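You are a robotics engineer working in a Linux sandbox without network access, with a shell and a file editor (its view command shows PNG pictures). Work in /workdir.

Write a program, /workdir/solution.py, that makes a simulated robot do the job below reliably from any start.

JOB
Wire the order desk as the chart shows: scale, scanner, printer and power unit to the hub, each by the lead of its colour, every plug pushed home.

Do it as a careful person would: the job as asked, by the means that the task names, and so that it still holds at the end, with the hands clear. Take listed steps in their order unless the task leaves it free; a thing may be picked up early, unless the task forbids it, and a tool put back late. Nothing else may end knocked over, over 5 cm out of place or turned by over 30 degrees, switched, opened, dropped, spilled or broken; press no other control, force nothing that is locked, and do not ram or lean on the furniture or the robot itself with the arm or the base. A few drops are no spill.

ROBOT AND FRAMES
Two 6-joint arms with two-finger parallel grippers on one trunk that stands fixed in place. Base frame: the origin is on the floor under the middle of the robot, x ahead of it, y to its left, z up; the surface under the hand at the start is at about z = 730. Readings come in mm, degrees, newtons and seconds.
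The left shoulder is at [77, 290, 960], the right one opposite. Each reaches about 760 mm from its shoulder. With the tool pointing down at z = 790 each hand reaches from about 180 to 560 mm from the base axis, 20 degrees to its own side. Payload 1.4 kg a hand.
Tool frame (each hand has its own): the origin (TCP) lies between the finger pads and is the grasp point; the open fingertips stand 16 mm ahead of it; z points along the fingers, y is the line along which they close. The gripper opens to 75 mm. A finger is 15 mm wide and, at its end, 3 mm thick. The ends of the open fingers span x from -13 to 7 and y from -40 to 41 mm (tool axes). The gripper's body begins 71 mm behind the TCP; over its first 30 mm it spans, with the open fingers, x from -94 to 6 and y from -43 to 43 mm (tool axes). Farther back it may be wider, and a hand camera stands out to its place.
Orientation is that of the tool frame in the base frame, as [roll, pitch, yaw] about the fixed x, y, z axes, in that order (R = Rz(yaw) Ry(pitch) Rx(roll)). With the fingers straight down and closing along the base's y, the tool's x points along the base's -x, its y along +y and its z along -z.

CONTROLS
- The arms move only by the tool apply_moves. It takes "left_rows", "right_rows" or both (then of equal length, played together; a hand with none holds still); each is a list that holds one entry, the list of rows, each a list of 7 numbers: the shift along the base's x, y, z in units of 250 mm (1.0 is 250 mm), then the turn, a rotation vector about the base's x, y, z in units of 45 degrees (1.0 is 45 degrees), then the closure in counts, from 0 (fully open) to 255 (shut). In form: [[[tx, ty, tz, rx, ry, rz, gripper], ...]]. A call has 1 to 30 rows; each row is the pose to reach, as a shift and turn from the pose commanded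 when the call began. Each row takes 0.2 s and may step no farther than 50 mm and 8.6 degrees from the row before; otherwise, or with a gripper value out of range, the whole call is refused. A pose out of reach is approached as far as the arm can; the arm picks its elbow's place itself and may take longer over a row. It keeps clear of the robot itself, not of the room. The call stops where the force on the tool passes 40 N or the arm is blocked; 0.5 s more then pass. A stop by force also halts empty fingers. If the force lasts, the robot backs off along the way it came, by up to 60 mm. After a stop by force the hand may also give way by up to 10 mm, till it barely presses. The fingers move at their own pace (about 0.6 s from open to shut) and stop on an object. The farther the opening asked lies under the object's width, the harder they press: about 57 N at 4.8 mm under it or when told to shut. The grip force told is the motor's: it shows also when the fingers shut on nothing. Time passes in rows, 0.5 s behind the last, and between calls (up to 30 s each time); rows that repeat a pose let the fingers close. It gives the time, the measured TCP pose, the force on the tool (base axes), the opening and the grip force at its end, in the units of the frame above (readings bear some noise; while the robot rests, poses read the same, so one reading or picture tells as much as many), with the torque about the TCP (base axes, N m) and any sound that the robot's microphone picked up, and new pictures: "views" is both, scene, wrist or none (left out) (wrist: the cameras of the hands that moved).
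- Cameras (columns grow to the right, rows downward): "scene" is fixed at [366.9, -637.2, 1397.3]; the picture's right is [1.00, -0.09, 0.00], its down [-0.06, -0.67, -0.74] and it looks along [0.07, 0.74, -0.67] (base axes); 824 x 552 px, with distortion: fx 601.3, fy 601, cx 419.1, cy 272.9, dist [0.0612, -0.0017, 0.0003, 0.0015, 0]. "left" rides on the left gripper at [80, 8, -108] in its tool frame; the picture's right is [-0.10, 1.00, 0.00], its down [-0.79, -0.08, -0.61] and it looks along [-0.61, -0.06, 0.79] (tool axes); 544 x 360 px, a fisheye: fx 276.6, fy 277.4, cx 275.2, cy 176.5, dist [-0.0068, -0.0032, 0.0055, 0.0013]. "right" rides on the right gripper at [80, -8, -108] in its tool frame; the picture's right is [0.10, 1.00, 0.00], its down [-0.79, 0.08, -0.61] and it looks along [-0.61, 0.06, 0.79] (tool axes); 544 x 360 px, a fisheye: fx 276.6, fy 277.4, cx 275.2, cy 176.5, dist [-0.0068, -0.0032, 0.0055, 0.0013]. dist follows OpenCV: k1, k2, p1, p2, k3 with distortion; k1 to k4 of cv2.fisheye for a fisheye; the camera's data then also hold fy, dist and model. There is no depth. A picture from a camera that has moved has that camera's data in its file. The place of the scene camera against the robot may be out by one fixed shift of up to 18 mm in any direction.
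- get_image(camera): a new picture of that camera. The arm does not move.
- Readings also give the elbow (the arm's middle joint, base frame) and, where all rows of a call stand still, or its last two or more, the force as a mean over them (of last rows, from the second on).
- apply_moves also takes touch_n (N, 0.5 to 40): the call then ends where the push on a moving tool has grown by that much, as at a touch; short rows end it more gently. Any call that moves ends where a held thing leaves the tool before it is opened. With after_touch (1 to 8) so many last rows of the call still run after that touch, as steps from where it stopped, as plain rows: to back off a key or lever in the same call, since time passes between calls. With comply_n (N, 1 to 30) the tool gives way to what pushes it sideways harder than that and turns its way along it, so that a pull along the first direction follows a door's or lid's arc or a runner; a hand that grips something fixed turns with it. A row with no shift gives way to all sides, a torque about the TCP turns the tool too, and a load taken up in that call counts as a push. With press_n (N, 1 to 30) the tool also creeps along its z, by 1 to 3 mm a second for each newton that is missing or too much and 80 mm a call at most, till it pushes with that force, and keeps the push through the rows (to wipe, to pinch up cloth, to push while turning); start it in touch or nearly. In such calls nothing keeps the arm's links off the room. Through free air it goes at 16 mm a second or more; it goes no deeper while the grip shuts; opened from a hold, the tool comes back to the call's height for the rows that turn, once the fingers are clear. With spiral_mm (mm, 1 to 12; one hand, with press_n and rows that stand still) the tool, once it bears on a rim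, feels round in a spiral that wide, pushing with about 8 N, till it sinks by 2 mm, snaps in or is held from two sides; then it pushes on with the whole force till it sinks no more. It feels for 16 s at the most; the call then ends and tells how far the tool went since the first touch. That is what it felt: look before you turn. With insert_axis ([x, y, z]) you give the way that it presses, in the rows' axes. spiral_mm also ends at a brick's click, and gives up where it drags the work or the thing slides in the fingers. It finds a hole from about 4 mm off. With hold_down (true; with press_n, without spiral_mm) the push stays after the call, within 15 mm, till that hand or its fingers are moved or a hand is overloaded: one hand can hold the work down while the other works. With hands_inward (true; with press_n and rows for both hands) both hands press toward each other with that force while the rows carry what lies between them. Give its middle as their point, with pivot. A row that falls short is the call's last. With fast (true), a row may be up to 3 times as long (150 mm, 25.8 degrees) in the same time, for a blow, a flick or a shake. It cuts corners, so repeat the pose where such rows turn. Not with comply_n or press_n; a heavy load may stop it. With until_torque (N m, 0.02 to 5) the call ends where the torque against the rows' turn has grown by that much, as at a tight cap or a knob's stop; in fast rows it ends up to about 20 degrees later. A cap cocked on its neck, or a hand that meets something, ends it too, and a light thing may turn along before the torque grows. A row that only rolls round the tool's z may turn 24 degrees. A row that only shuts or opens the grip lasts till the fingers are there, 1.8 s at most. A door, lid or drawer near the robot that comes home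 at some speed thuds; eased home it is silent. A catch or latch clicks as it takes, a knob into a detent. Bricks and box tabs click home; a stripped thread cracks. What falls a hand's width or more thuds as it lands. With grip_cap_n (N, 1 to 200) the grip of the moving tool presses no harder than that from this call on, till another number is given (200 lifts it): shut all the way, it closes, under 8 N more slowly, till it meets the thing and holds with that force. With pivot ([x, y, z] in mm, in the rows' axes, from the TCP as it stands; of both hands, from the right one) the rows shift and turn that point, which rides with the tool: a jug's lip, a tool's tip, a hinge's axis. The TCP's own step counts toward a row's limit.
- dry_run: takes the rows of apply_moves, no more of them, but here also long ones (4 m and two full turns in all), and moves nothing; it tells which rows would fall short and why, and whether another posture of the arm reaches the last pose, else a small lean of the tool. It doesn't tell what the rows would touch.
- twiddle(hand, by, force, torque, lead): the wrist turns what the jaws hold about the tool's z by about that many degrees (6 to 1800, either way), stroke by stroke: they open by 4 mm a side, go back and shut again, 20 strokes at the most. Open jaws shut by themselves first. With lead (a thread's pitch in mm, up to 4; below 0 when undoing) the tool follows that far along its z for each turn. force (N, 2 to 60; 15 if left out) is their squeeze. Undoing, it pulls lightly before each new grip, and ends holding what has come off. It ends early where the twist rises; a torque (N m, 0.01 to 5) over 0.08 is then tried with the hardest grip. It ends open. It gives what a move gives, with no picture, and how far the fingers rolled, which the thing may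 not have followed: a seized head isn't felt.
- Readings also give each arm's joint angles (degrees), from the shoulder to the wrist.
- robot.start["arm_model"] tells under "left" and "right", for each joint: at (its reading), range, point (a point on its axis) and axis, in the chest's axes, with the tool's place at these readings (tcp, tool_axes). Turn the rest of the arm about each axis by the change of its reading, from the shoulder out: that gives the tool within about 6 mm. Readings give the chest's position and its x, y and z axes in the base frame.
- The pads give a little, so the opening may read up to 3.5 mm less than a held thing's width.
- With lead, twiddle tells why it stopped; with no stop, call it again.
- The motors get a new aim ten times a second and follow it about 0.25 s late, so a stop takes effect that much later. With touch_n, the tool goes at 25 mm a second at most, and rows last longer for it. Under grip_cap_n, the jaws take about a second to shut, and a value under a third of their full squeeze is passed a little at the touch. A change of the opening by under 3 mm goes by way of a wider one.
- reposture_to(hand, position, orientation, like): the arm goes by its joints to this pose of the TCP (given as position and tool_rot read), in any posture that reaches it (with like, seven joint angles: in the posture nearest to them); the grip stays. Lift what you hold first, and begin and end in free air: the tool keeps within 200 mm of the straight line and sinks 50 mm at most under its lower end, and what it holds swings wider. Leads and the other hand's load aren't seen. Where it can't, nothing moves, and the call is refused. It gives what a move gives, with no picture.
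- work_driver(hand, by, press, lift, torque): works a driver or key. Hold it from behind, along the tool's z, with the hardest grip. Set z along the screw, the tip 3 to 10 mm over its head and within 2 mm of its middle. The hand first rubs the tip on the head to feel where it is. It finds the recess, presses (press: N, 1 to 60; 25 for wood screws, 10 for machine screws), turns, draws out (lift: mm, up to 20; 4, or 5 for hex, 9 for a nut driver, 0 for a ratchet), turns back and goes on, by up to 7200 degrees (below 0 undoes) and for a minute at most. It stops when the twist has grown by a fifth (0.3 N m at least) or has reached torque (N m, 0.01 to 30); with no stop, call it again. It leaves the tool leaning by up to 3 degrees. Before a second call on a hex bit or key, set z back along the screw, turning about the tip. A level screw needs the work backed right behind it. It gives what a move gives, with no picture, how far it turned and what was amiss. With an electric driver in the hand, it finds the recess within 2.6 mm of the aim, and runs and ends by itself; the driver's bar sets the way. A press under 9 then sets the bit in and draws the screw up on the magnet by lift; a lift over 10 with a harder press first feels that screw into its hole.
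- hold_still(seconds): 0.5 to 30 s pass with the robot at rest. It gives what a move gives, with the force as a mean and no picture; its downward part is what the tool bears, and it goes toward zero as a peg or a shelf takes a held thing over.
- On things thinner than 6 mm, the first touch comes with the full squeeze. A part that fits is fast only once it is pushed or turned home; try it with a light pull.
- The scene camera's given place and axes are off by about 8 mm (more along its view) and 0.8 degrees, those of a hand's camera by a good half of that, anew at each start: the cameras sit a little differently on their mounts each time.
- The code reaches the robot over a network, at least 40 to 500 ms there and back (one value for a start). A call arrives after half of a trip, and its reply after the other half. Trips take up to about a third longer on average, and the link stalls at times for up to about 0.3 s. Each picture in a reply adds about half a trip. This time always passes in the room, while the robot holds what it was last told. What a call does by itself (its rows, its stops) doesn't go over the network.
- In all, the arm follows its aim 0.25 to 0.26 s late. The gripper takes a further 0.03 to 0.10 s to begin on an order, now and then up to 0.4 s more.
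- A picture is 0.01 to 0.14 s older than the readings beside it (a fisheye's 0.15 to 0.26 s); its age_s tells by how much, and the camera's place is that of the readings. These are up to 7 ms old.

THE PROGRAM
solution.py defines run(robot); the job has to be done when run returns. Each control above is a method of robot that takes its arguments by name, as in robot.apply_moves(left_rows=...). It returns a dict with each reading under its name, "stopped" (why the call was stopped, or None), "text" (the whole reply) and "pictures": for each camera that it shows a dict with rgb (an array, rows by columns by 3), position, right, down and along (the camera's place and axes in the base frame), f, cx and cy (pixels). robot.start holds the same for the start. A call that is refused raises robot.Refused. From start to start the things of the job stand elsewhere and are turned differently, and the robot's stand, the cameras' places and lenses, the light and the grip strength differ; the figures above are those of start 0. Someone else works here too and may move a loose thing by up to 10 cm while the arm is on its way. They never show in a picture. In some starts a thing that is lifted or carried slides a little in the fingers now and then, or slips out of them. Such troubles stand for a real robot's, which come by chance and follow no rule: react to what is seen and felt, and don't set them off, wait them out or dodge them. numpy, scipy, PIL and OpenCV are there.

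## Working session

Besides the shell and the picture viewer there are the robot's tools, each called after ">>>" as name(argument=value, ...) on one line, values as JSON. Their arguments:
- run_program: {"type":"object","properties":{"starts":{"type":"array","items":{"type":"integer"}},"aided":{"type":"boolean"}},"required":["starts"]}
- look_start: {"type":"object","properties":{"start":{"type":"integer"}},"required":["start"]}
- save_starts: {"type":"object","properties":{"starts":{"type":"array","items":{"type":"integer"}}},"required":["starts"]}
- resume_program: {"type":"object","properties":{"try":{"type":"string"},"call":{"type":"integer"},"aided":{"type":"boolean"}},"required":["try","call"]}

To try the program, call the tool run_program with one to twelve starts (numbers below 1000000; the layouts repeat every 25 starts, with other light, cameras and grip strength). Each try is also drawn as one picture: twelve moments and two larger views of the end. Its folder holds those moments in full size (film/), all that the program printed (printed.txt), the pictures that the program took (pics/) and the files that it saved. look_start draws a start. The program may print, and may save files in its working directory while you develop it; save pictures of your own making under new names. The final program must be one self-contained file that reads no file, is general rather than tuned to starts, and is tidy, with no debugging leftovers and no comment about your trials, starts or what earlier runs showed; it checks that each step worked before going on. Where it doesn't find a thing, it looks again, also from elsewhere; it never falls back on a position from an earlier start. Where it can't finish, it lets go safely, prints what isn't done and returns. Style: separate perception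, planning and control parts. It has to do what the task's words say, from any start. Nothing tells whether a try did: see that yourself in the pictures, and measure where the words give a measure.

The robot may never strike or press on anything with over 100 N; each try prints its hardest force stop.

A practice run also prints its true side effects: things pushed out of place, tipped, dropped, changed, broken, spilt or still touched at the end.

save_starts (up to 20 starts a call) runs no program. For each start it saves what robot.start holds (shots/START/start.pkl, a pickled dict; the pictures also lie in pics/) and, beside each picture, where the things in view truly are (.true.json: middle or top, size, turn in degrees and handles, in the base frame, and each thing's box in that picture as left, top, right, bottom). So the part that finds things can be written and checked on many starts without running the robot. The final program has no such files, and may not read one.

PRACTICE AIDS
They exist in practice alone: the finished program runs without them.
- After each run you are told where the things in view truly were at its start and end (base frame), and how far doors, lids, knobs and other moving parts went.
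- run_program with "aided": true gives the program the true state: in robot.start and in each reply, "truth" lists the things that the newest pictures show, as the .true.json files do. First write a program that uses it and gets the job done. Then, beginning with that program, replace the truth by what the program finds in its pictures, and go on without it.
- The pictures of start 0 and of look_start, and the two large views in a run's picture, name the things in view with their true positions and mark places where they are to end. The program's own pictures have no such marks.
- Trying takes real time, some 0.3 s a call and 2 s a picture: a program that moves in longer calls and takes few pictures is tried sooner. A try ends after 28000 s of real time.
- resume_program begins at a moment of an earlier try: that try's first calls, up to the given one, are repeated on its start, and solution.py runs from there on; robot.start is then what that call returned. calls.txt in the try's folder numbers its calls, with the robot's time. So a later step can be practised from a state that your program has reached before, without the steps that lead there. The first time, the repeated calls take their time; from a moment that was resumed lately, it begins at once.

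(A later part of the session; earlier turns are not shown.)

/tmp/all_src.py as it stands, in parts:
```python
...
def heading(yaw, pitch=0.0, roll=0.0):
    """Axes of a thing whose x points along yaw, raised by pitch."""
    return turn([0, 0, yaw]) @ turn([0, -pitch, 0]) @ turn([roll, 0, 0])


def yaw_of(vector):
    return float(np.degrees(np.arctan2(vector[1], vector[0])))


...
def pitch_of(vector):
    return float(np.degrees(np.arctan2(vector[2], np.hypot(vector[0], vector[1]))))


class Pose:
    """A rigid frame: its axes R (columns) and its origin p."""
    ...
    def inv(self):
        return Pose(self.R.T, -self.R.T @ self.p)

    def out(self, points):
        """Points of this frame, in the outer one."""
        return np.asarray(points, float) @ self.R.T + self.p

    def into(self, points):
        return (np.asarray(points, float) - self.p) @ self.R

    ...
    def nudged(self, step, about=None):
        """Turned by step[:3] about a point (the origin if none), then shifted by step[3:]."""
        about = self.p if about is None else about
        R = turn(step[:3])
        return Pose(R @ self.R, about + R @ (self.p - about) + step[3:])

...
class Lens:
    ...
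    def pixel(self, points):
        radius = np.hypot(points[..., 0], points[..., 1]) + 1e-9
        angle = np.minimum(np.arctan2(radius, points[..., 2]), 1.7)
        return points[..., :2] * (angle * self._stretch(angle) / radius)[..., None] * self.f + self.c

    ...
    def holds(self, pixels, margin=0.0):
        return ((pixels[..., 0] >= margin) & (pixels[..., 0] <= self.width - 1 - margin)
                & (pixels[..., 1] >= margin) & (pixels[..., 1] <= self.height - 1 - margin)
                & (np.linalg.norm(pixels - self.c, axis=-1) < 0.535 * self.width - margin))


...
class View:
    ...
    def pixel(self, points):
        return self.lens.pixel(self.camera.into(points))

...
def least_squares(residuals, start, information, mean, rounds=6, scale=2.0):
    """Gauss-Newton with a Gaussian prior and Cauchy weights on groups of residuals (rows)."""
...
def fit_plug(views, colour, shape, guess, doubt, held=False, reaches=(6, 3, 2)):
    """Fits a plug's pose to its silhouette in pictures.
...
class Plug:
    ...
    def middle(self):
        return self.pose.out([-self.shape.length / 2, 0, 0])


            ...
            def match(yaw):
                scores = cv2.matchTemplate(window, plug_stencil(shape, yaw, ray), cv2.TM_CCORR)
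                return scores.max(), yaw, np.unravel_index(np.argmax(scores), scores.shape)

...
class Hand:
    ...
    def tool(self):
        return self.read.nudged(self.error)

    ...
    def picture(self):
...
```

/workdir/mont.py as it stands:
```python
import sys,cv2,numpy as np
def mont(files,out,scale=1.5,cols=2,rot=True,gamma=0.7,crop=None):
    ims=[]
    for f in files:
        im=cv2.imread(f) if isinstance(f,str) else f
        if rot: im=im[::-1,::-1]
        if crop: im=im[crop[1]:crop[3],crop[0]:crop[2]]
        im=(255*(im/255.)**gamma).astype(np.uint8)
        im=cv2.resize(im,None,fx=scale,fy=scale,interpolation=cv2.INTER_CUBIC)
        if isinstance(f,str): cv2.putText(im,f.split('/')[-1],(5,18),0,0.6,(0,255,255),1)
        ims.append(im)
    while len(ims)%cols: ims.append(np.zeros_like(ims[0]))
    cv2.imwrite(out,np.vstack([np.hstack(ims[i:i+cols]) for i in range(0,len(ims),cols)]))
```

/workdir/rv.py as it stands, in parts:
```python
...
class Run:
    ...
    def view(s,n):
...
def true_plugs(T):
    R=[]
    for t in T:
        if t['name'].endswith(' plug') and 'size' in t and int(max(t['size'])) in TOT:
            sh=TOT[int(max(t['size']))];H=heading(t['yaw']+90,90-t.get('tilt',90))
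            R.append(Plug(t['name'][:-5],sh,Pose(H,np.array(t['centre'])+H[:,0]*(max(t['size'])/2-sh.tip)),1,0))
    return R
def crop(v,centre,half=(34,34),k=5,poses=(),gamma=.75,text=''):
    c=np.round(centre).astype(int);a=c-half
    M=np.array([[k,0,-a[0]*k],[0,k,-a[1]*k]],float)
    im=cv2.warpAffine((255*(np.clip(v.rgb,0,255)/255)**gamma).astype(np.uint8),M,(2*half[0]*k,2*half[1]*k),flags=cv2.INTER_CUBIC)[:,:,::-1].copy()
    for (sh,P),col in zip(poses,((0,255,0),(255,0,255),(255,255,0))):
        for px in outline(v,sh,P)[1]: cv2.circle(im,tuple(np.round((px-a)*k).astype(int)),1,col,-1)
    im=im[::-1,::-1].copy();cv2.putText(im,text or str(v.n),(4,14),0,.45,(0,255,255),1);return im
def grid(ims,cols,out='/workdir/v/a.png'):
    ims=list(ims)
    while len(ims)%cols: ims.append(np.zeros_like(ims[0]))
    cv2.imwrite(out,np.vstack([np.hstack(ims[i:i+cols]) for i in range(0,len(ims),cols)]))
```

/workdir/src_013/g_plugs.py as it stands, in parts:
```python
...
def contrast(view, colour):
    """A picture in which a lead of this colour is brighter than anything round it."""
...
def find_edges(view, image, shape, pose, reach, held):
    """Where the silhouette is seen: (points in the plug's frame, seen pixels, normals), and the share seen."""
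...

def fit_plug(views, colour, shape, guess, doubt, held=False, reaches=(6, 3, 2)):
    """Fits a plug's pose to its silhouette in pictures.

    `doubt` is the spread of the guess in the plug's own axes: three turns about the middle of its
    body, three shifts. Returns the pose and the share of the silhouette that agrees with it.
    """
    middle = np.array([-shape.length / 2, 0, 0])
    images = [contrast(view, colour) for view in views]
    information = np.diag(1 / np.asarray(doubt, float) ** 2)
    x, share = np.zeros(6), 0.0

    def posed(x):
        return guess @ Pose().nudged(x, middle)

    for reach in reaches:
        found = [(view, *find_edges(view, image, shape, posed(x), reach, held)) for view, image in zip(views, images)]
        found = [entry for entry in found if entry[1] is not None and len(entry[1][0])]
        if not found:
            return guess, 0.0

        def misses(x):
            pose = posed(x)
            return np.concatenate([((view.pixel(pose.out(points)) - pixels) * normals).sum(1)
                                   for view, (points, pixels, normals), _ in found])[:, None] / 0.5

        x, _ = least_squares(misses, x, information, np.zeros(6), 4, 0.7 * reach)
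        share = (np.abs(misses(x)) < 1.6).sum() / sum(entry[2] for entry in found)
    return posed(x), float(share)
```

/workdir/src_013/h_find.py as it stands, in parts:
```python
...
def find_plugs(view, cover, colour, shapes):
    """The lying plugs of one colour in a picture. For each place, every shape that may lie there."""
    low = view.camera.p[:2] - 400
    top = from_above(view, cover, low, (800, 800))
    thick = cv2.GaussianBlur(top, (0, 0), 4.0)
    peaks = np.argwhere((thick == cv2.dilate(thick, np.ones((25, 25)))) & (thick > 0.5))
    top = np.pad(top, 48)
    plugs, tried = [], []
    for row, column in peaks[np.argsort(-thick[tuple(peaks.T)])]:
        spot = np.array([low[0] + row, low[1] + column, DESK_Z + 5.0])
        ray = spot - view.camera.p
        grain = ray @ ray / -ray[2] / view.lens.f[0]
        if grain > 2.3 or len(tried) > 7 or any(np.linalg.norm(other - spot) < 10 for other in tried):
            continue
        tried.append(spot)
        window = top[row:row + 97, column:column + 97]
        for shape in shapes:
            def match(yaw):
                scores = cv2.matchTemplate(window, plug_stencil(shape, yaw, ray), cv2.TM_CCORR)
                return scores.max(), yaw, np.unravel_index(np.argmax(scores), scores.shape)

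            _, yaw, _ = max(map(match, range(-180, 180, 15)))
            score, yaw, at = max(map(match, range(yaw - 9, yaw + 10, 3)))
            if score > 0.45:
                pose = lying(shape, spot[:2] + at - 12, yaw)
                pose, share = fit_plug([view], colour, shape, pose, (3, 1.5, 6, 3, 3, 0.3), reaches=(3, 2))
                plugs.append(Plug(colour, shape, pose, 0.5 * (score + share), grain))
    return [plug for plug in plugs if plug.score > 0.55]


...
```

View /workdir/v/a.png

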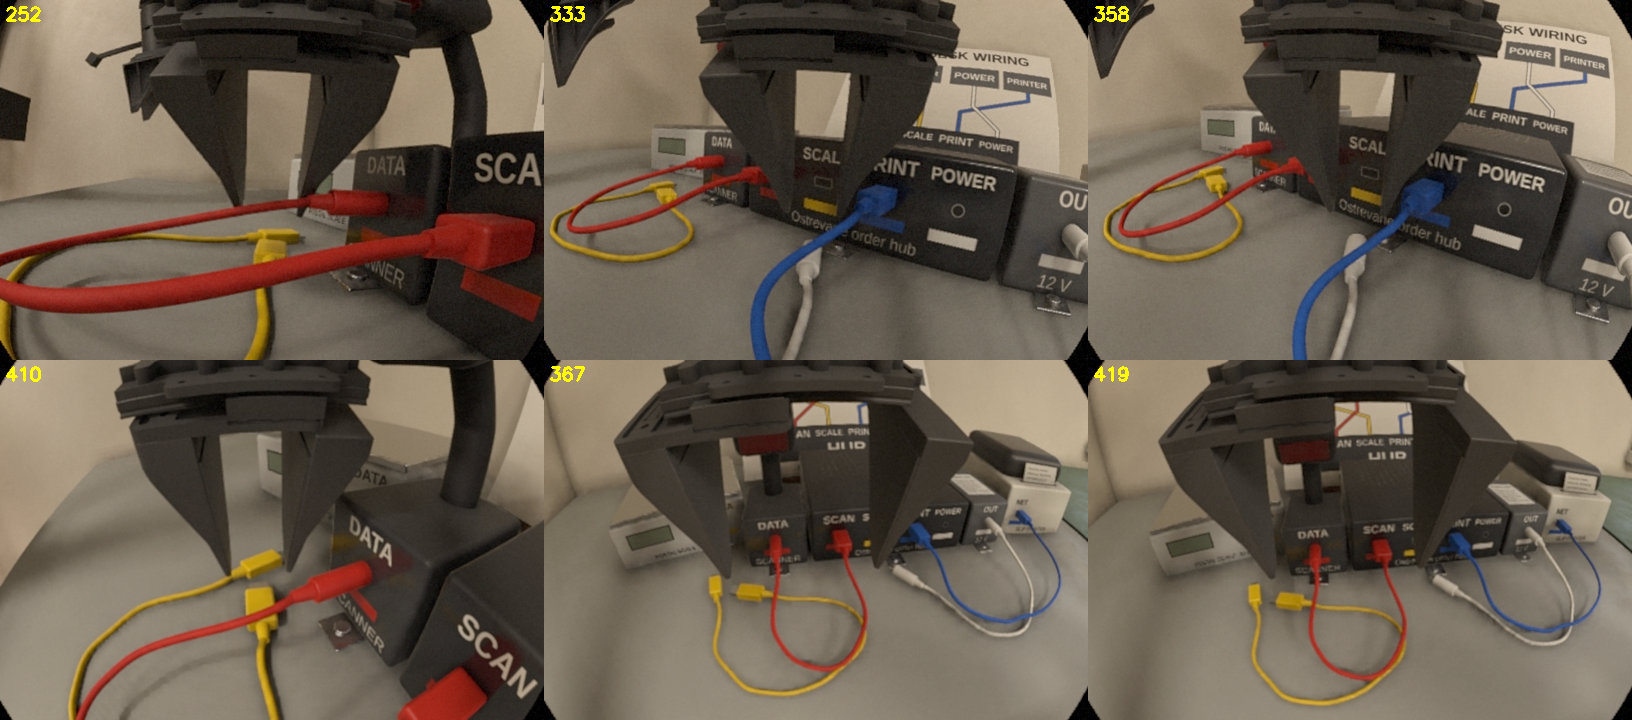

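```bash
cd /workdir && cat >> rv.py <<'E'
def map_offset(r):
    """true frame -> map frame, from lying plugs seen at the hover (xy shift and yaw about the bank), using the last map"""
    A=[];B=[]
    for l in r.looks[::3]:
        if l['load'] or not l['located'] or l['gap']<45: continue
        v=r.view(l['n'])
        for p in true_plugs(l['truth']):
            if p.middle[2]>740 or not v.lens.holds(v.pixel(p.middle),25) or np.linalg.norm(p.middle-v.camera.p)>300 or p.colour=='white': continue
            P,s=fit_plug([v],p.colour,p.shape,p.pose,(2,1,2,4,4,.3),False,(6,3,2))
            if s>.9: A.append(p.middle);B.append(P.out([-p.shape.length/2,0,0]))
        if len(A)>30: break
    A=np.array(A);B=np.array(B);a=A.mean(0);b=B.mean(0);X=A-a;Y=B-b
    th=np.degrees(np.arctan2((X[:,0]*Y[:,1]-X[:,1]*Y[:,0]).sum(),(X[:,:2]*Y[:,:2]).sum()));R=heading(th)
    M=Pose(R,(b-R@a)*[1,1,0]);return M,(M.out(A)-B).std(0)
def held_truth(v,M):
    P=[p for p in true_plugs(v.l['truth']) if p.colour==v.load.colour and p.shape is v.load.shape]
    return min((M@p.pose for p in P),key=lambda Q:np.linalg.norm(Q.p-v.tool.p),default=None)
E
cat > /tmp/q.py <<'E'
exec(open('/workdir/rv.py').read())
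for d in ('013_start14','013_start1','013_start19'):
    r=Run(d);M,sd=map_offset(r);print(d,M.out([480,0,730])-[480,0,730],yaw_of(M.R[:,0]),sd)
    prev=None;line=''
    for l in r.looks:
        if not l['load']:
            if line: print(line[:250])
            line='';continue
        v=r.view(l['n']);T=held_truth(v,M)
        if T is None: continue
        E=(v.tool@v.load.pose);tip=T.into(E.out([v.load.shape.tip,0,0]))-[v.load.shape.tip,0,0]
        inh=v.tool.inv@T
        line+=('' if line else '%s %-7s'%(v.load.colour[0],v.load.shape.name))+' #%d[%.1f %.1f %.1f p%.0f]'%(l['n'],*tip,pitch_of(E.R[:,0])-pitch_of(T.R[:,0]))
E
python /tmp/q.py
```

```text
013_start14 [ 2.09 -3.11  0.  ] -0.5337177488753841 [0.57 0.58 0.01]
r USB-A   #31[0.8 0.1 0.0 p0] #34[-1.3 -0.2 0.8 p-0] #36[-1.8 -0.6 0.7 p-0] #42[-1.4 -0.3 1.1 p1]
r jack    #60[0.7 1.6 0.9 p1] #63[0.5 -0.8 0.8 p1] #65[-0.4 -0.8 0.3 p1] #71[-0.5 -0.6 0.9 p1]
w barrel  #89[0.8 1.5 1.3 p1] #92[-0.3 0.8 0.4 p-0] #94[-0.4 0.0 -0.1 p0] #98[-0.9 0.2 0.6 p2]
y USB-A   #126[0.3 0.8 -0.2 p0] #130[-1.8 -0.2 0.9 p-1] #132[-2.1 -1.0 1.0 p-0] #139[-2.0 -0.5 1.1 p1]
y USB-C   #156[1.1 1.0 -0.2 p1] #160[0.2 1.0 -0.8 p-4] #162[-0.1 0.0 1.5 p1] #167[-0.2 -0.1 1.5 p2]
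b network #178[7.3 0.5 0.5 p1] #182[-2.2 0.9 1.3 p1] #184[-1.9 0.2 1.4 p2] #191[-2.7 -0.1 2.2 p2]
b network #211[2.5 -0.1 -0.0 p0] #214[-4.4 1.1 1.7 p0] #216[-3.4 0.0 1.7 p1] #221[-3.6 -0.1 2.1 p2]
w barrel  #236[-10.0 4.9 -5.0 p-0] #239[-11.2 4.0 -5.0 p-2] #241[-10.9 2.9 -3.9 p1] #251[-23.7 0.7 2.4 p-13] #253[-23.4 -0.1 2.1 p-9]
w barrel  #273[0.8 1.9 -1.1 p2] #276[-3.0 1.0 3.3 p13] #278[-2.5 0.4 3.3 p13] #293[-2.2 0.3 3.2 p15] #326[-2.7 -0.3 7.9 p25] #363[-3.9 1.0 8.6 p29] #401[-4.6 1.0 8.5 p32]
w barrel  #421[0.7 1.6 0.3 p-0] #424[0.2 0.6 -0.8 p-1]
w barrel  #462[1.4 0.6 1.1 p0] #465[0.9 1.2 -0.1 p-1] #467[0.7 0.7 -0.3 p-0] #472[0.6 0.4 0.2 p1]
013_start1 [2.36 0.54 0.  ] 0.07736894040595328 [0.29 0.39 0.04]
r jack    #22[-0.5 0.0 1.3 p0] #25[8.9 -1.1 -0.3 p1] #27[8.6 -0.6 -1.9 p-2] #64[8.1 -1.3 -0.9 p-1] #102[8.6 -1.4 -0.9 p0] #140[9.7 -0.7 -0.2 p1] #179[9.6 -1.5 -0.1 p1]
r USB-A   #227[2.8 -0.7 -4.3 p-7] #230[0.9 0.6 -0.7 p-2] #232[0.7 0.5 -0.9 p-1] #244[0.4 0.5 -0.1 p-1]
y USB-C   #263[-0.6 -0.0 -0.6 p0] #266[0.2 -2.1 0.9 p-2] #268[-0.7 -1.7 0.4 p-0] #275[0.1 -1.1 0.2 p0]
w barrel  #289[-0.6 -1.1 1.1 p0] #292[-0.3 -1.0 0.7 p-0] #294[-0.2 -0.6 0.9 p0] #299[-0.9 0.4 0.9 p2]
w barrel  #320[0.3 0.6 0.2 p-1] #323[-0.1 -0.4 0.8 p0] #325[-0.1 -0.9 0.3 p0] #330[-0.2 -0.6 0.5 p0]
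b network #363[0.4 1.1 0.4 p0] #366[-1.6 -1.4 0.7 p1]
y USB-A   #382[0.3 0.1 1.4 p1] #386[-0.9 -0.8 0.8 p-0] #388[-0.6 -1.3 1.0 p-0] #393[-0.9 -0.9 0.7 p0]
r jack    #421[4.1 0.3 1.3 p0] #424[-1.3 -0.4 0.9 p1] #426[-1.7 -0.2 0.6 p-0] #433[-2.3 -1.1 0.5 p0]
b network #468[1.5 0.7 0.6 p1] #471[-0.6 -1.0 0.9 p1]
b network #507[0.2 -0.4 1.6 p-0] #510[-2.5 -0.8 1.1 p-0] #512[-2.0 -1.4 0.9 p-0] #517[-2.6 -2.2 0.6 p1]
b network #530[4.3 -1.4 0.8 p1] #533[-1.6 -0.1 1.0 p-1]
b network #558[1.3 -0.7 0.0 p0] #561[-1.5 -1.4 1.4 p1] #563[-2.5 -1.3 1.5 p1] #569[-2.4 -1.0 0.8 p0]
013_start19 [ 0.94 -6.33  0.  ] -1.8352104215238825 [0.51 0.82 0.05]
w barrel  #21[4.5 1.2 2.5 p1] #24[3.6 2.1 0.2 p-1] #26[3.6 1.8 0.0 p-0] #32[3.9 2.2 -0.3 p-1]
r USB-A   #51[1.4 -0.4 0.8 p0] #54[2.1 -0.4 -1.1 p-4] #56[1.7 -0.0 0.1 p-1] #62[1.7 0.3 -0.1 p-1]
y USB-A   #89[1.5 0.4 0.4 p0] #93[2.1 0.6 0.8 p-0] #95[1.6 1.2 0.3 p-0] #106[2.3 1.3 0.5 p0]
y USB-C   #123[-0.2 3.4 -0.3 p2] #127[-1.2 0.6 -2.3 p-7] #129[-0.6 0.8 -0.9 p-1] #144[-0.9 1.4 0.5 p3]
w barrel  #159[4.9 0.4 0.9 p0] #162[5.9 1.6 -1.1 p-2] #164[6.6 2.3 -0.2 p-0] #169[5.9 2.5 -0.3 p-0]
r jack    #189[1.2 1.4 1.2 p0] #192[-2.3 0.3 -2.8 p-9] #194[-9.8 -0.5 0.1 p4] #206[-8.8 0.0 0.5 p4] #217[-8.4 -0.6 1.3 p5] #230[-8.2 0.4 1.5 p5] #244[-7.8 -1.0 1.6 p6]
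b network #261[6.1 1.0 0.7 p1] #264[1.9 1.4 -1.1 p-3] #266[1.3 1.8 1.0 p1] #272[2.1 1.9 0.5 p0]
b network #303[6.4 6.4 0.5 p0] #306[5.6 2.4 1.7 p2] #308[5.5 2.9 0.7 p1] #313[5.1 3.2 0.8 p2]
r jack    #330[0.2 1.5 -0.2 p-0] #333[-0.5 0.6 0.0 p-2]
r jack    #359[0.8 0.1 -3.5 p-4] #362[0.8 -0.0 -2.6 p-3]
r jack    #382[4.2 1.0 -1.9 p-3] #385[-2.9 -1.0 0.2 p-2] #387[-3.5 0.0 -0.0 p-0] #412[-3.1 -0.1 0.1 p-0] #450[-3.4 0.0 0.9 p-0] #484[-3.2 0.4 1.0 p0] #499[-4.2 0.2 0.2 p-0]
```

```bash
cd /workdir && cat > /tmp/q.py <<'E'
exec(open('/workdir/rv.py').read())
ims=[]
for d,ns in (('013_start14',(94,276,278,401,162,184)),('013_start1',(22,25,232,294,268,512)),('013_start19',(26,127,189,192,308,387))):
    r=Run(d)
    for n in ns:
        v=r.view(n);P=v.tool@v.load.pose
        ims.append(crop(v,v.pixel(P.out([-20,0,0])),(27,30),5,[],.6,'%s %d'%(d[9:],n)))
grid(ims,6)
E
python /tmp/q.py
```

```text
(no output)
```

View /workdir/v/a.png

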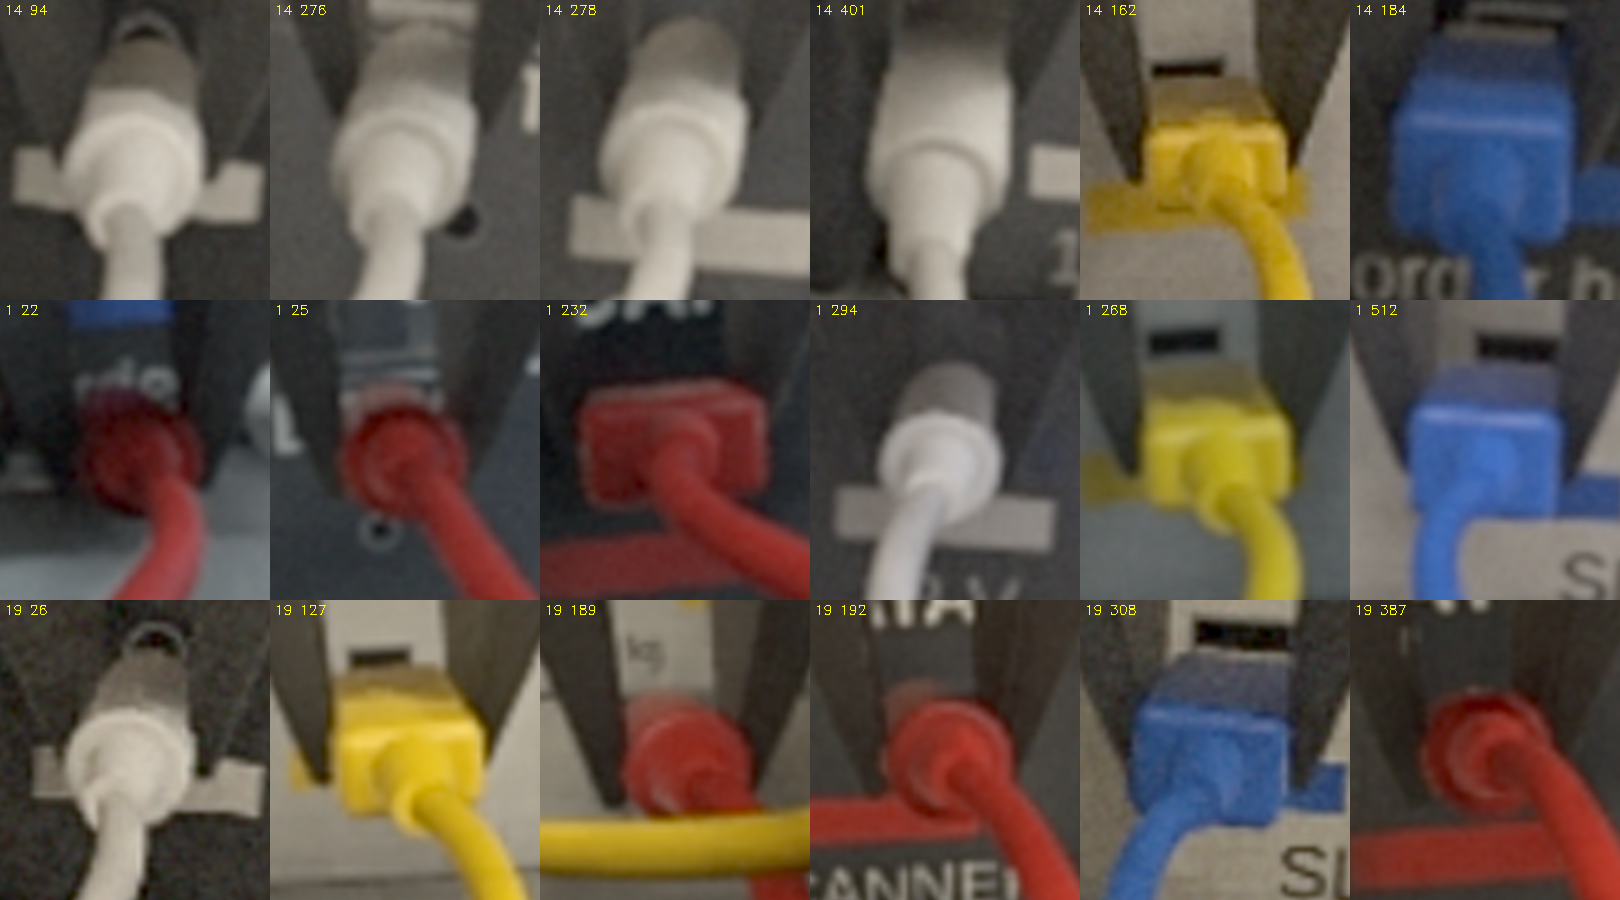

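```bash
cd /workdir && python - <<'E'
import re
p='src/g_plugs.py';s=open(p).read()
i=s.index('def fit_plug')
s=s[:i]+'''def fit_plug(view, colour, shape, guess, doubt, reaches, held=False):
    """Fits a plug's pose to its silhouette in a picture.

    `doubt` is the spread of the guess in the plug's own axes: three turns about the middle of its
    body, three shifts. Blur may swell the silhouette a little. Returns the pose and the share of
    the silhouette that agrees with it.
    """
    middle = np.array([-shape.length * (0.63 if held else 0.5), 0, 0])
    image = contrast(view, colour)
    information = np.diag(1 / np.r_[doubt, 0.4 if held else 0.1] ** 2)
    x, share = np.zeros(7), 0.0

    def posed(x):
        return guess @ Pose().nudged(x[:6], middle)

    def misses(x):
        points, pixels, normals = edges
        return (((view.pixel(posed(x).out(points)) - pixels) * normals).sum(1)[:, None] + x[6]) / 0.5

    for reach in reaches:
        edges, count = find_edges(view, image, shape, posed(x), reach, held)
        if edges is None or not len(edges[0]):
            return guess, 0.0
        x, _ = least_squares(misses, x, information, np.zeros(7), 4, 0.7 * reach)
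        share = (np.abs(misses(x)) < 1.6).sum() / count
    return posed(x), float(share)
'''
open(p,'w').write(s)
p='src/h_find.py';s=open(p).read()
s=s.replace("fit_plug([view], colour, shape, pose, (3, 1.5, 6, 3, 3, 0.3), reaches=(3, 2))","fit_plug(view, colour, shape, pose, (3, 1.5, 6, 3, 3, 0.3), (3, 2))")
open(p,'w').write(s)
p='rv.py';s=open(p).read()
s=s.replace("fit_plug([v],p.colour,p.shape,p.pose,(2,1,2,4,4,.3),False,(6,3,2))","fit_plug(v,p.colour,p.shape,p.pose,(2,1,2,4,4,.3),(6,3,2))")
open(p,'w').write(s)
E
cat > /tmp/q.py <<'E'
exec(open('/workdir/rv.py').read())
for d in ('013_start14','013_start1','013_start19'):
    r=Run(d);ref=None;line=''
    for l in r.looks:
        if not l['load']:
            if line: print(line[:260])
            line='';ref=None;continue
        v=r.view(l['n']);L=v.load;rear=[-L.shape.length,0,0]
        if ref is None:
            P,s=fit_plug(v,L.colour,L.shape,v.tool@L.pose,(.5,1,1,1.5,.8,1.2),(6,3,2),True);ref=v.tool.inv@P
            line='%s %-7s #%d %.2f|'%(L.colour[0],L.shape.name,l['n'],s);continue
        G=v.tool@ref
        P,s=fit_plug(v,L.colour,L.shape,G,(.5,3,.7,.3,.4,.6),(3,2),True)
        P2,s2=fit_plug(v,L.colour,L.shape,G,(.5,8,1,.5,.5,3),(9,5,3,2),True)
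        f=lambda P,s:'%.2f %.1f %.1f'%(s,G.into(P.out(rear))[2],pitch_of((G.inv@P).R[:,0]))
        line+=' #%d[%s / %s]'%(l['n'],f(P,s),f(P2,s2))
E
python /tmp/q.py; grep -h SEATS runs/013_start{1,14,19}/log.txt | cut -c1-290
```

```text
r USB-A   #31 0.96| #34[0.96 0.2 -0.5 / 0.96 0.2 -0.4] #36[0.88 1.0 -1.7 / 0.84 0.6 -9.5] #42[0.98 0.2 -0.4 / 0.89 0.3 -9.6]
r jack    #60 0.70| #63[0.80 -0.7 1.6 / 0.80 -0.7 1.6] #65[0.82 -0.5 0.2 / 0.80 -0.5 0.1] #71[0.86 -0.5 -0.7 / 0.86 -0.6 -0.5]
w barrel  #89 0.83| #92[0.72 -0.4 1.6 / 0.53 -1.4 15.4] #94[0.85 -0.5 1.3 / 0.77 0.2 -11.8] #98[0.93 -0.3 1.3 / 0.73 0.4 -13.0]
y USB-A   #126 0.88| #130[0.86 0.1 -0.2 / 0.90 0.1 0.0] #132[0.78 0.3 -0.8 / 0.77 -1.0 -9.0] #139[0.94 -0.0 -0.2 / 0.65 0.0 -2.3]
y USB-C   #156 0.87| #160[0.83 0.6 -2.0 / 0.80 0.2 7.1] #162[0.87 0.8 -3.4 / 0.67 -1.8 -9.4] #167[0.87 0.2 -2.3 / 0.60 0.1 1.5]
b network #178 0.98| #182[0.90 0.3 -1.8 / 0.71 -1.6 -7.1] #184[0.98 -0.2 -0.3 / 0.85 0.5 -11.5] #191[0.96 0.4 -1.1 / 0.82 1.1 -12.5]
b network #211 0.82| #214[0.73 0.0 -1.3 / 0.76 -3.9 7.6] #216[0.84 -0.3 -1.3 / 0.82 -0.3 -1.2] #221[0.69 0.4 -4.2 / 0.76 0.7 -11.7]
w barrel  #236 0.40| #239[0.45 0.2 -1.9 / 0.52 -1.0 0.3] #241[0.43 -1.0 0.9 / 0.48 -3.7 6.6] #251[0.43 0.8 -6.2 / 0.46 5.2 -15.5] #253[0.38 -0.1 -4.4 / 0.46 4.6 -14.6]
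w barrel  #273 0.72| #276[0.72 -0.0 3.9 / 0.46 1.5 -9.3] #278[0.68 0.4 1.0 / 0.55 0.7 -7.3] #293[0.72 0.2 3.2 / 0.60 0.8 -6.1] #326[0.74 -1.4 5.9 / 0.58 -1.0 -5.6] #363[0.46 -1.5 1.5 / 0.71 -2.1 -5.5] #401[0.62 -0.5 2.4 / 0.66 -2.8 -0.6]
w barrel  #421 0.77| #424[0.90 -0.0 0.5 / 0.90 0.0 0.5]
w barrel  #462 0.81| #465[0.70 0.1 -0.4 / 0.55 -0.3 4.9] #467[0.91 -0.3 0.8 / 0.91 -0.4 0.9] #472[0.89 -0.0 -0.1 / 0.89 -0.0 -0.1]
r jack    #22 0.86| #25[0.82 -0.3 -0.2 / 0.83 -0.2 -0.5] #27[0.65 -0.3 -0.1 / 0.69 -0.3 -0.3] #64[0.72 -0.4 -0.0 / 0.66 -0.4 -0.2] #102[0.71 0.4 0.6 / 0.65 -0.5 0.8] #140[0.69 -0.0 1.8 / 0.59 -0.5 1.4] #179[0.46 -0.4 2.5 / 0.69 -0.7 3.3]
r USB-A   #227 0.82| #230[0.80 0.1 -2.7 / 0.75 0.1 -2.8] #232[0.72 0.1 -2.3 / 0.71 0.2 -2.5] #244[0.71 0.1 -2.8 / 0.73 0.1 -3.0]
y USB-C   #263 0.87| #266[0.98 -0.1 -0.6 / 0.82 0.2 -11.5] #268[0.96 -0.1 -0.2 / 0.76 0.1 -11.4] #275[0.98 0.2 -1.1 / 0.84 0.5 -12.6]
w barrel  #289 0.85| #292[0.77 -0.3 1.2 / 0.66 -1.0 9.8] #294[0.83 0.1 -0.3 / 0.83 0.2 -0.3] #299[0.85 -0.2 0.2 / 0.91 0.1 -14.3]
w barrel  #320 0.75| #323[0.79 -0.2 -0.3 / 0.79 -0.1 -0.4] #325[0.74 0.3 -0.0 / 0.79 0.3 -13.3] #330[0.85 -0.1 -0.0 / 0.93 0.1 -12.3]
b network #363 0.94| #366[0.96 0.1 -0.3 / 0.96 0.2 -0.4]
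y USB-A   #382 0.98| #386[0.85 0.3 -0.1 / 0.88 0.3 -0.2] #388[0.96 -0.2 1.0 / 0.80 0.2 -12.5] #393[0.90 0.0 0.4 / 0.80 0.3 -11.9]
r jack    #421 0.50| #424[0.65 -1.1 1.9 / 0.54 -0.8 -5.1] #426[0.73 -1.0 1.8 / 0.73 -0.6 -6.1] #433[0.75 -0.8 1.4 / 0.74 -0.8 1.3]
b network #468 0.86| #471[0.96 0.2 -0.6 / 0.96 0.3 -0.8]
b network #507 0.86| #510[0.86 -0.0 -0.1 / 0.61 0.2 -11.2] #512[0.88 -0.1 -0.8 / 0.88 -0.1 -0.9] #517[0.86 0.2 -1.1 / 0.59 0.4 -11.4]
b network #530 0.94| #533[0.96 0.0 0.0 / 0.96 0.1 0.0]
b network #558 0.76| #561[0.88 0.1 0.1 / 0.89 0.1 -13.2] #563[0.92 -0.4 1.4 / 0.96 -0.4 1.3] #569[0.86 0.1 0.2 / 0.86 0.5 -12.0]
w barrel  #21 0.59| #24[0.83 -0.3 -1.1 / 0.81 -0.3 -1.1] #26[0.83 -0.5 -0.8 / 0.83 -0.5 -0.7] #32[0.85 -0.2 -2.1 / 0.85 -0.3 -2.0]
r USB-A   #51 0.92| #54[0.88 0.0 -0.6 / 0.91 0.2 -13.0] #56[0.85 -0.3 0.0 / 0.88 -0.1 -10.8] #62[0.92 -0.0 -0.4 / 0.91 0.2 -13.5]
y USB-A   #89 0.96| #93[0.90 0.1 -0.6 / 0.62 0.5 -12.4] #95[0.94 -0.3 0.7 / 0.94 -0.3 0.8] #106[0.85 -0.1 -0.0 / 0.80 0.4 -9.9]
y USB-C   #123 0.83| #127[0.83 -0.2 -0.3 / 0.87 0.2 -8.5] #129[0.85 -0.3 0.2 / 0.69 0.1 -11.0] #144[0.89 0.2 -0.3 / 0.82 0.6 -12.8]
w barrel  #159 0.83| #162[0.72 -0.1 0.2 / 0.72 -0.2 0.3] #164[0.81 -0.3 0.8 / 0.81 -0.3 0.9] #169[0.79 0.0 -0.5 / 0.79 0.0 -0.5]
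r jack    #189 0.57| #192[0.50 -0.4 0.9 / 0.71 -1.2 -3.3] #194[0.71 0.1 -0.3 / 0.84 0.1 -7.7] #206[0.74 -0.2 -0.1 / 0.80 0.0 -4.9] #217[0.76 -0.1 -0.4 / 0.76 -0.1 -0.4] #230[0.74 -0.2 -0.2 / 0.78 -0.2 -0.2] #244[0.74 -0.1 -0.5 / 0.67 -0.1 -0.7]
b network #261 0.90| #264[0.75 -0.2 -0.5 / 0.79 0.2 -14.0] #266[0.79 -0.1 0.5 / 0.79 -0.1 0.5] #272[0.79 0.3 -0.5 / 0.80 0.6 -15.8]
b network #303 0.80| #306[0.88 -0.3 -0.4 / 0.88 -0.3 -0.5] #308[0.75 -0.5 1.7 / 0.71 -0.5 0.3] #313[0.71 -0.2 -0.1 / 0.82 0.1 -15.4]
r jack    #330 0.85| #333[0.85 -0.0 0.1 / 0.88 0.0 0.1]
r jack    #359 0.83| #362[0.85 0.2 -0.7 / 0.85 0.3 -0.8]
r jack    #382 0.88| #385[0.84 -0.0 -0.5 / 0.84 -0.0 -0.6] #387[0.80 0.2 0.2 / 0.37 -0.1 -3.3] #412[0.82 -0.1 -0.1 / 0.82 -0.1 -0.1] #450[0.80 -0.1 0.3 / 0.82 -0.0 -0.2] #484[0.84 -0.3 0.0 / 0.86 -0.3 0.0] #499[0.86 -0.3 0.0 / 0.86 -0.3 0.0]
SEATS r/sca [ 2.2 -0.5  0.4] 1.00 | r/hub [ 2.3 -0.8  0.3] 0.96 | w/hub [ 3.  -0.6  0.8] 0.69 | w/pow [ 2.3 -0.2  0.1] 0.62 | y/sca [0. 0. 0.] 0.00 | y/hub [ 2.  -0.6  0.4] 0.77 | b/hub [ 1.4 -0.5  0.6] 0.83 | b/pri [ 1.5 -0.4  0.2] 0.96
SEATS r/sca [ 2.3 -0.8  0.6] 0.85 | r/hub [ 1.9 -0.3  0.5] 0.85 | w/hub [ 2.7 -0.2  0.5] 0.67 | w/pow [ 1.8 -0.2  0.1] 0.44 | y/sca [ 2.4 -1.4 -0.3] 0.77 | y/hub [ 1.7 -0.3  0.6] 0.85 | b/hub [ 1.4 -0.4  0.7] 0.71 | b/pri [-8.4 -0.2  0.2] 0.77
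SEATS r/sca [2.4 0.6 0.5] 0.98 | r/hub [1.3 0.4 0.9] 1.00 | w/hub [ 2.9 -0.2  0.4] 1.00 | w/pow [0. 0. 0.] 0.00 | y/sca [-2.   1.   0.9] 0.37 | y/hub [0. 0. 0.] 0.00 | b/hub [ 1.9 -0.4  0.3] 0.98 | b/pri [ 2.  -0.5 -0.3] 0.87
SEATS r/sca [1.7 0.6 0.9] 1.00 | r/hub [1.  0.4 1. ] 0.98 | w/hub [3.4 0.2 0.5] 0.90 | w/pow [ 1.9 -0.3  0.2] 1.00 | y/sca [3.6 0.1 0.3] 0.22 | y/hub [1.5 0.2 0.7] 0.91 | b/hub [2.1 0.1 0.4] 0.98 | b/pri [ 2.3 -0.6 -0.2] 0.83
SEATS r/sca [ 2.7 -0.4 -0.3] 1.00 | r/hub [ 1.8 -1.1  0. ] 0.92 | w/hub [ 2.  -0.2  0.3] 0.33 | w/pow [ 2.8 -0.2  0.2] 0.73 | y/sca [ 2.6 -0.2 -0.5] 0.83 | y/hub [0. 0. 0.] 0.00 | b/hub [ 1.   0.1 -0.1] 0.75 | b/pri [ 0.9 -0.4  0.2] 0.68
SEATS r/sca [ 1.8 -0.5  0.5] 0.85 | r/hub [ 1.5 -0.4  0.3] 0.85 | w/hub [ 3.1 -1.2  2.7] 0.29 | w/pow [ 2.3 -0.1  0.3] 0.71 | y/sca [ 1.5  0.1 -0.1] 1.00 | y/hub [ 1.3 -0.2  0.3] 0.83 | b/hub [ 0.  -0.1 -0.2] 0.60 | b/pri [0. 0. 0.] 0.00
SEATS r/sca [2.6 0.3 0.3] 0.94 | r/hub [1.8 0.1 0.2] 0.90 | w/hub [ 1.7 -0.1 -0.1] 0.36 | w/pow [ 3.6 -0.8  0.5] 0.95 | y/sca [ 1.4  0.2 -0.3] 0.94 | y/hub [1.7 0.1 0.1] 0.93 | b/hub [-0.2  0.1  0.8] 0.98 | b/pri [ 1.9 -0.4 -0.4] 0.58
SEATS r/sca [2.  0.3 0.4] 1.00 | r/hub [1.8 0.1 0.4] 0.96 | w/hub [ 2.1 -0.9 -0.8] 0.31 | w/pow [2.4 0.2 0.3] 1.00 | y/sca [0.6 0.1 0.3] 1.00 | y/hub [ 1.4 -0.1  0.4] 0.90 | b/hub [-0.1 -0.1  0.4] 0.96 | b/pri [ 2.   0.1 -0.2] 1.00
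SEATS r/sca [ 3.1 -0.4 -0. ] 0.96 | r/hub [ 2.1 -0.6  0.3] 0.96 | w/hub [ 2.9 -0.6  0.6] 0.71 | w/pow [ 2.4 -0.1  0. ] 0.67 | y/sca [ 1.5 -0.7 -0.8] 0.82 | y/hub [0. 0. 0.] 0.00 | b/hub [ 2.  -0.5  0.4] 0.77 | b/pri [ 1.1 -0.4 -0. ] 0.62
SEATS r/sca [ 2.5 -0.6  0.6] 0.87 | r/hub [ 1.7 -0.3  0.4] 0.85 | w/hub [ 2.6 -0.2  0.6] 0.73 | w/pow [ 1.7 -0.2  0.1] 0.52 | y/sca [-0.2 -0.9  0.1] 0.71 | y/hub [ 1.5 -0.4  0.4] 0.79 | b/hub [ 1.2 -0.5  0.7] 0.75 | b/pri [-1.5 -0.8  1.7] 0.73
SEATS r/sca [3.2 0.3 0.1] 0.92 | r/hub [2.2 0.2 0.2] 1.00 | w/hub [ 3.4 -0.   0. ] 1.00 | w/pow [0. 0. 0.] 0.00 | y/sca [ 0.9 -0.1 -0.6] 0.87 | y/hub [1.7 0.4 0.5] 0.76 | b/hub [ 2.4 -0.3  0.1] 0.96 | b/pri [ 2.2 -0.3 -0.4] 0.69
SEATS r/sca [2.5 0.4 0.6] 1.00 | r/hub [1.7 0.3 0.4] 1.00 | w/hub [3.2 0.3 0.4] 0.90 | w/pow [0. 0. 0.] 0.00 | y/sca [ 0.1 -0.  -0.1] 0.97 | y/hub [1.7 0.2 0.4] 0.94 | b/hub [2.2 0.2 0.3] 1.00 | b/pri [ 3.   0.5 -0.8] 0.96
```

```bash
cd /workdir && for s in 14 1 19 0; do python - <<E
import re
L=open('/workdir/runs/013_start$s/log.txt').read().split('STEP ')[1:]
for b in L:
    if 'ENTERED' not in b: continue
    h=b.split()[3:6];o=[]
    for l in b.split('\n'):
        m=re.match(r'\s+(touch|try|home|relaxed|rock).*\[(.*?)\]',l)
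        if m:
            v=[float(x) for x in m.group(2).split()]
            o.append('%s(%.1f %.1f %.1f)'%(m.group(1)[:2],*v) if m.group(1)=='touch' else '%s%.1f'%(m.group(1)[:2],v[0]))
    print($s,*h,' '.join(o[-16:]))
E
done | cut -c1-240
```

```text
14 red hub left to(2.8 0.9 0.5) tr3.8 ho6.4 ro10.9 re9.8
14 red scanner left to(2.8 -0.8 -1.0) tr6.1 ho11.2 ro15.2 re16.2
14 white hub right to(4.0 0.5 -1.8) tr6.8 ho13.0 re13.0
14 yellow hub left to(1.7 2.0 -0.6) tr2.4 to(2.0 0.4 0.2) tr4.6 ho10.6 re10.5
14 yellow scale left to(2.0 0.3 -0.1) tr3.7 ho6.7 ro9.7 re9.7
14 blue hub right to(0.7 -1.9 -3.9) to(1.5 -0.7 0.7) tr4.8 ho9.3 ro12.5 re12.5
14 blue printer right to(0.8 -0.9 -1.3) tr2.9 ho8.4 ro12.9 re12.9
14 white power right to(2.7 -0.1 -0.2) tr5.8 ho9.6 ro13.9 re13.9
1 red hub left to(2.5 -0.5 -0.7) tr4.3 ho4.4 ro4.3 re3.3 to(4.3 0.6 -0.2) tr6.0 ho10.4 ro12.0 re11.9
1 yellow scale left to(0.8 0.4 -0.0) tr2.5 to(1.9 -0.1 1.3) tr4.2 ho6.7 ro10.1 re10.1
1 white power right to(2.8 -1.0 -2.7) tr4.2 ho8.4 ro13.1 re13.1
1 white hub right to(2.5 0.2 -0.9) tr6.8 ho13.4 re13.9
1 yellow hub left to(2.5 0.8 0.7) tr4.5 ho11.7 re11.4
1 red scanner left to(1.1 1.4 -4.7) to(1.2 0.5 -1.3) tr4.1 ho9.6 ro12.6 re13.2
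1 blue printer right to(3.0 -1.8 -1.1) tr6.2 ho10.2 ro15.3 re15.3
1 blue hub right to(2.0 -1.7 -1.7) tr5.1 ho9.5 ro13.8 re14.1
19 white hub right to(2.5 -0.0 -0.1) tr6.0 ho12.8 ro14.4 re14.0
19 red hub left to(2.3 2.3 0.6) tr4.5 ho9.8 ro13.4 re12.4
19 yellow hub left to(2.2 3.2 -1.3) tr4.4 ho5.1 ro5.6 re2.1 to(2.0 1.8 -0.4) tr6.2 ho13.3 re12.8
19 yellow scale left to(2.5 3.6 -0.5) tr3.5 ho4.0 ro-2.2 re-2.2 to(3.7 3.3 1.0) tr4.2 ho4.6 ro-1.7 re-1.7 to(4.1 2.7 0.2) tr4.4 ho4.9 ro9.5 re9.5
19 white power right to(1.6 0.5 -0.7) tr6.5 ho10.6 ro14.7 re14.7
19 blue hub right to(2.4 -0.7 -1.5) tr6.3 ho11.0 ro15.2 re15.2
19 blue printer right to(2.7 -0.2 -0.2) tr5.6 ho11.5 ro15.9 re15.9
19 red scanner left ro10.1 re10.7 to(1.0 1.8 -3.6) tr0.7 to(1.8 0.5 -0.7) tr5.3 ho9.5 ro11.8 re11.8 to(1.1 3.6 -2.9) to(1.1 3.4 -3.1) to(3.9 0.4 0.7) tr6.3 ho10.5 ro14.3 re15.1
0 blue printer right to(0.9 -2.5 -0.4) to(2.0 -0.6 0.9) tr3.8 ho9.6 ro14.2 re14.2
0 red hub left to(1.1 0.7 -3.5) to(1.9 0.2 1.0) tr3.5 ho9.3 re9.7
0 red scanner left to(1.4 -0.1 -1.1) tr5.4 ho9.5 ro13.7 re13.7
0 blue hub left to(2.2 0.1 0.6) tr4.0 ho9.0 ro13.0 re12.5
0 white power right to(2.6 -1.8 1.5) tr5.3 ho12.0 ro14.2 re14.2
0 white hub left to(2.4 -0.2 -0.4) tr7.7 ho14.9 re14.5
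```

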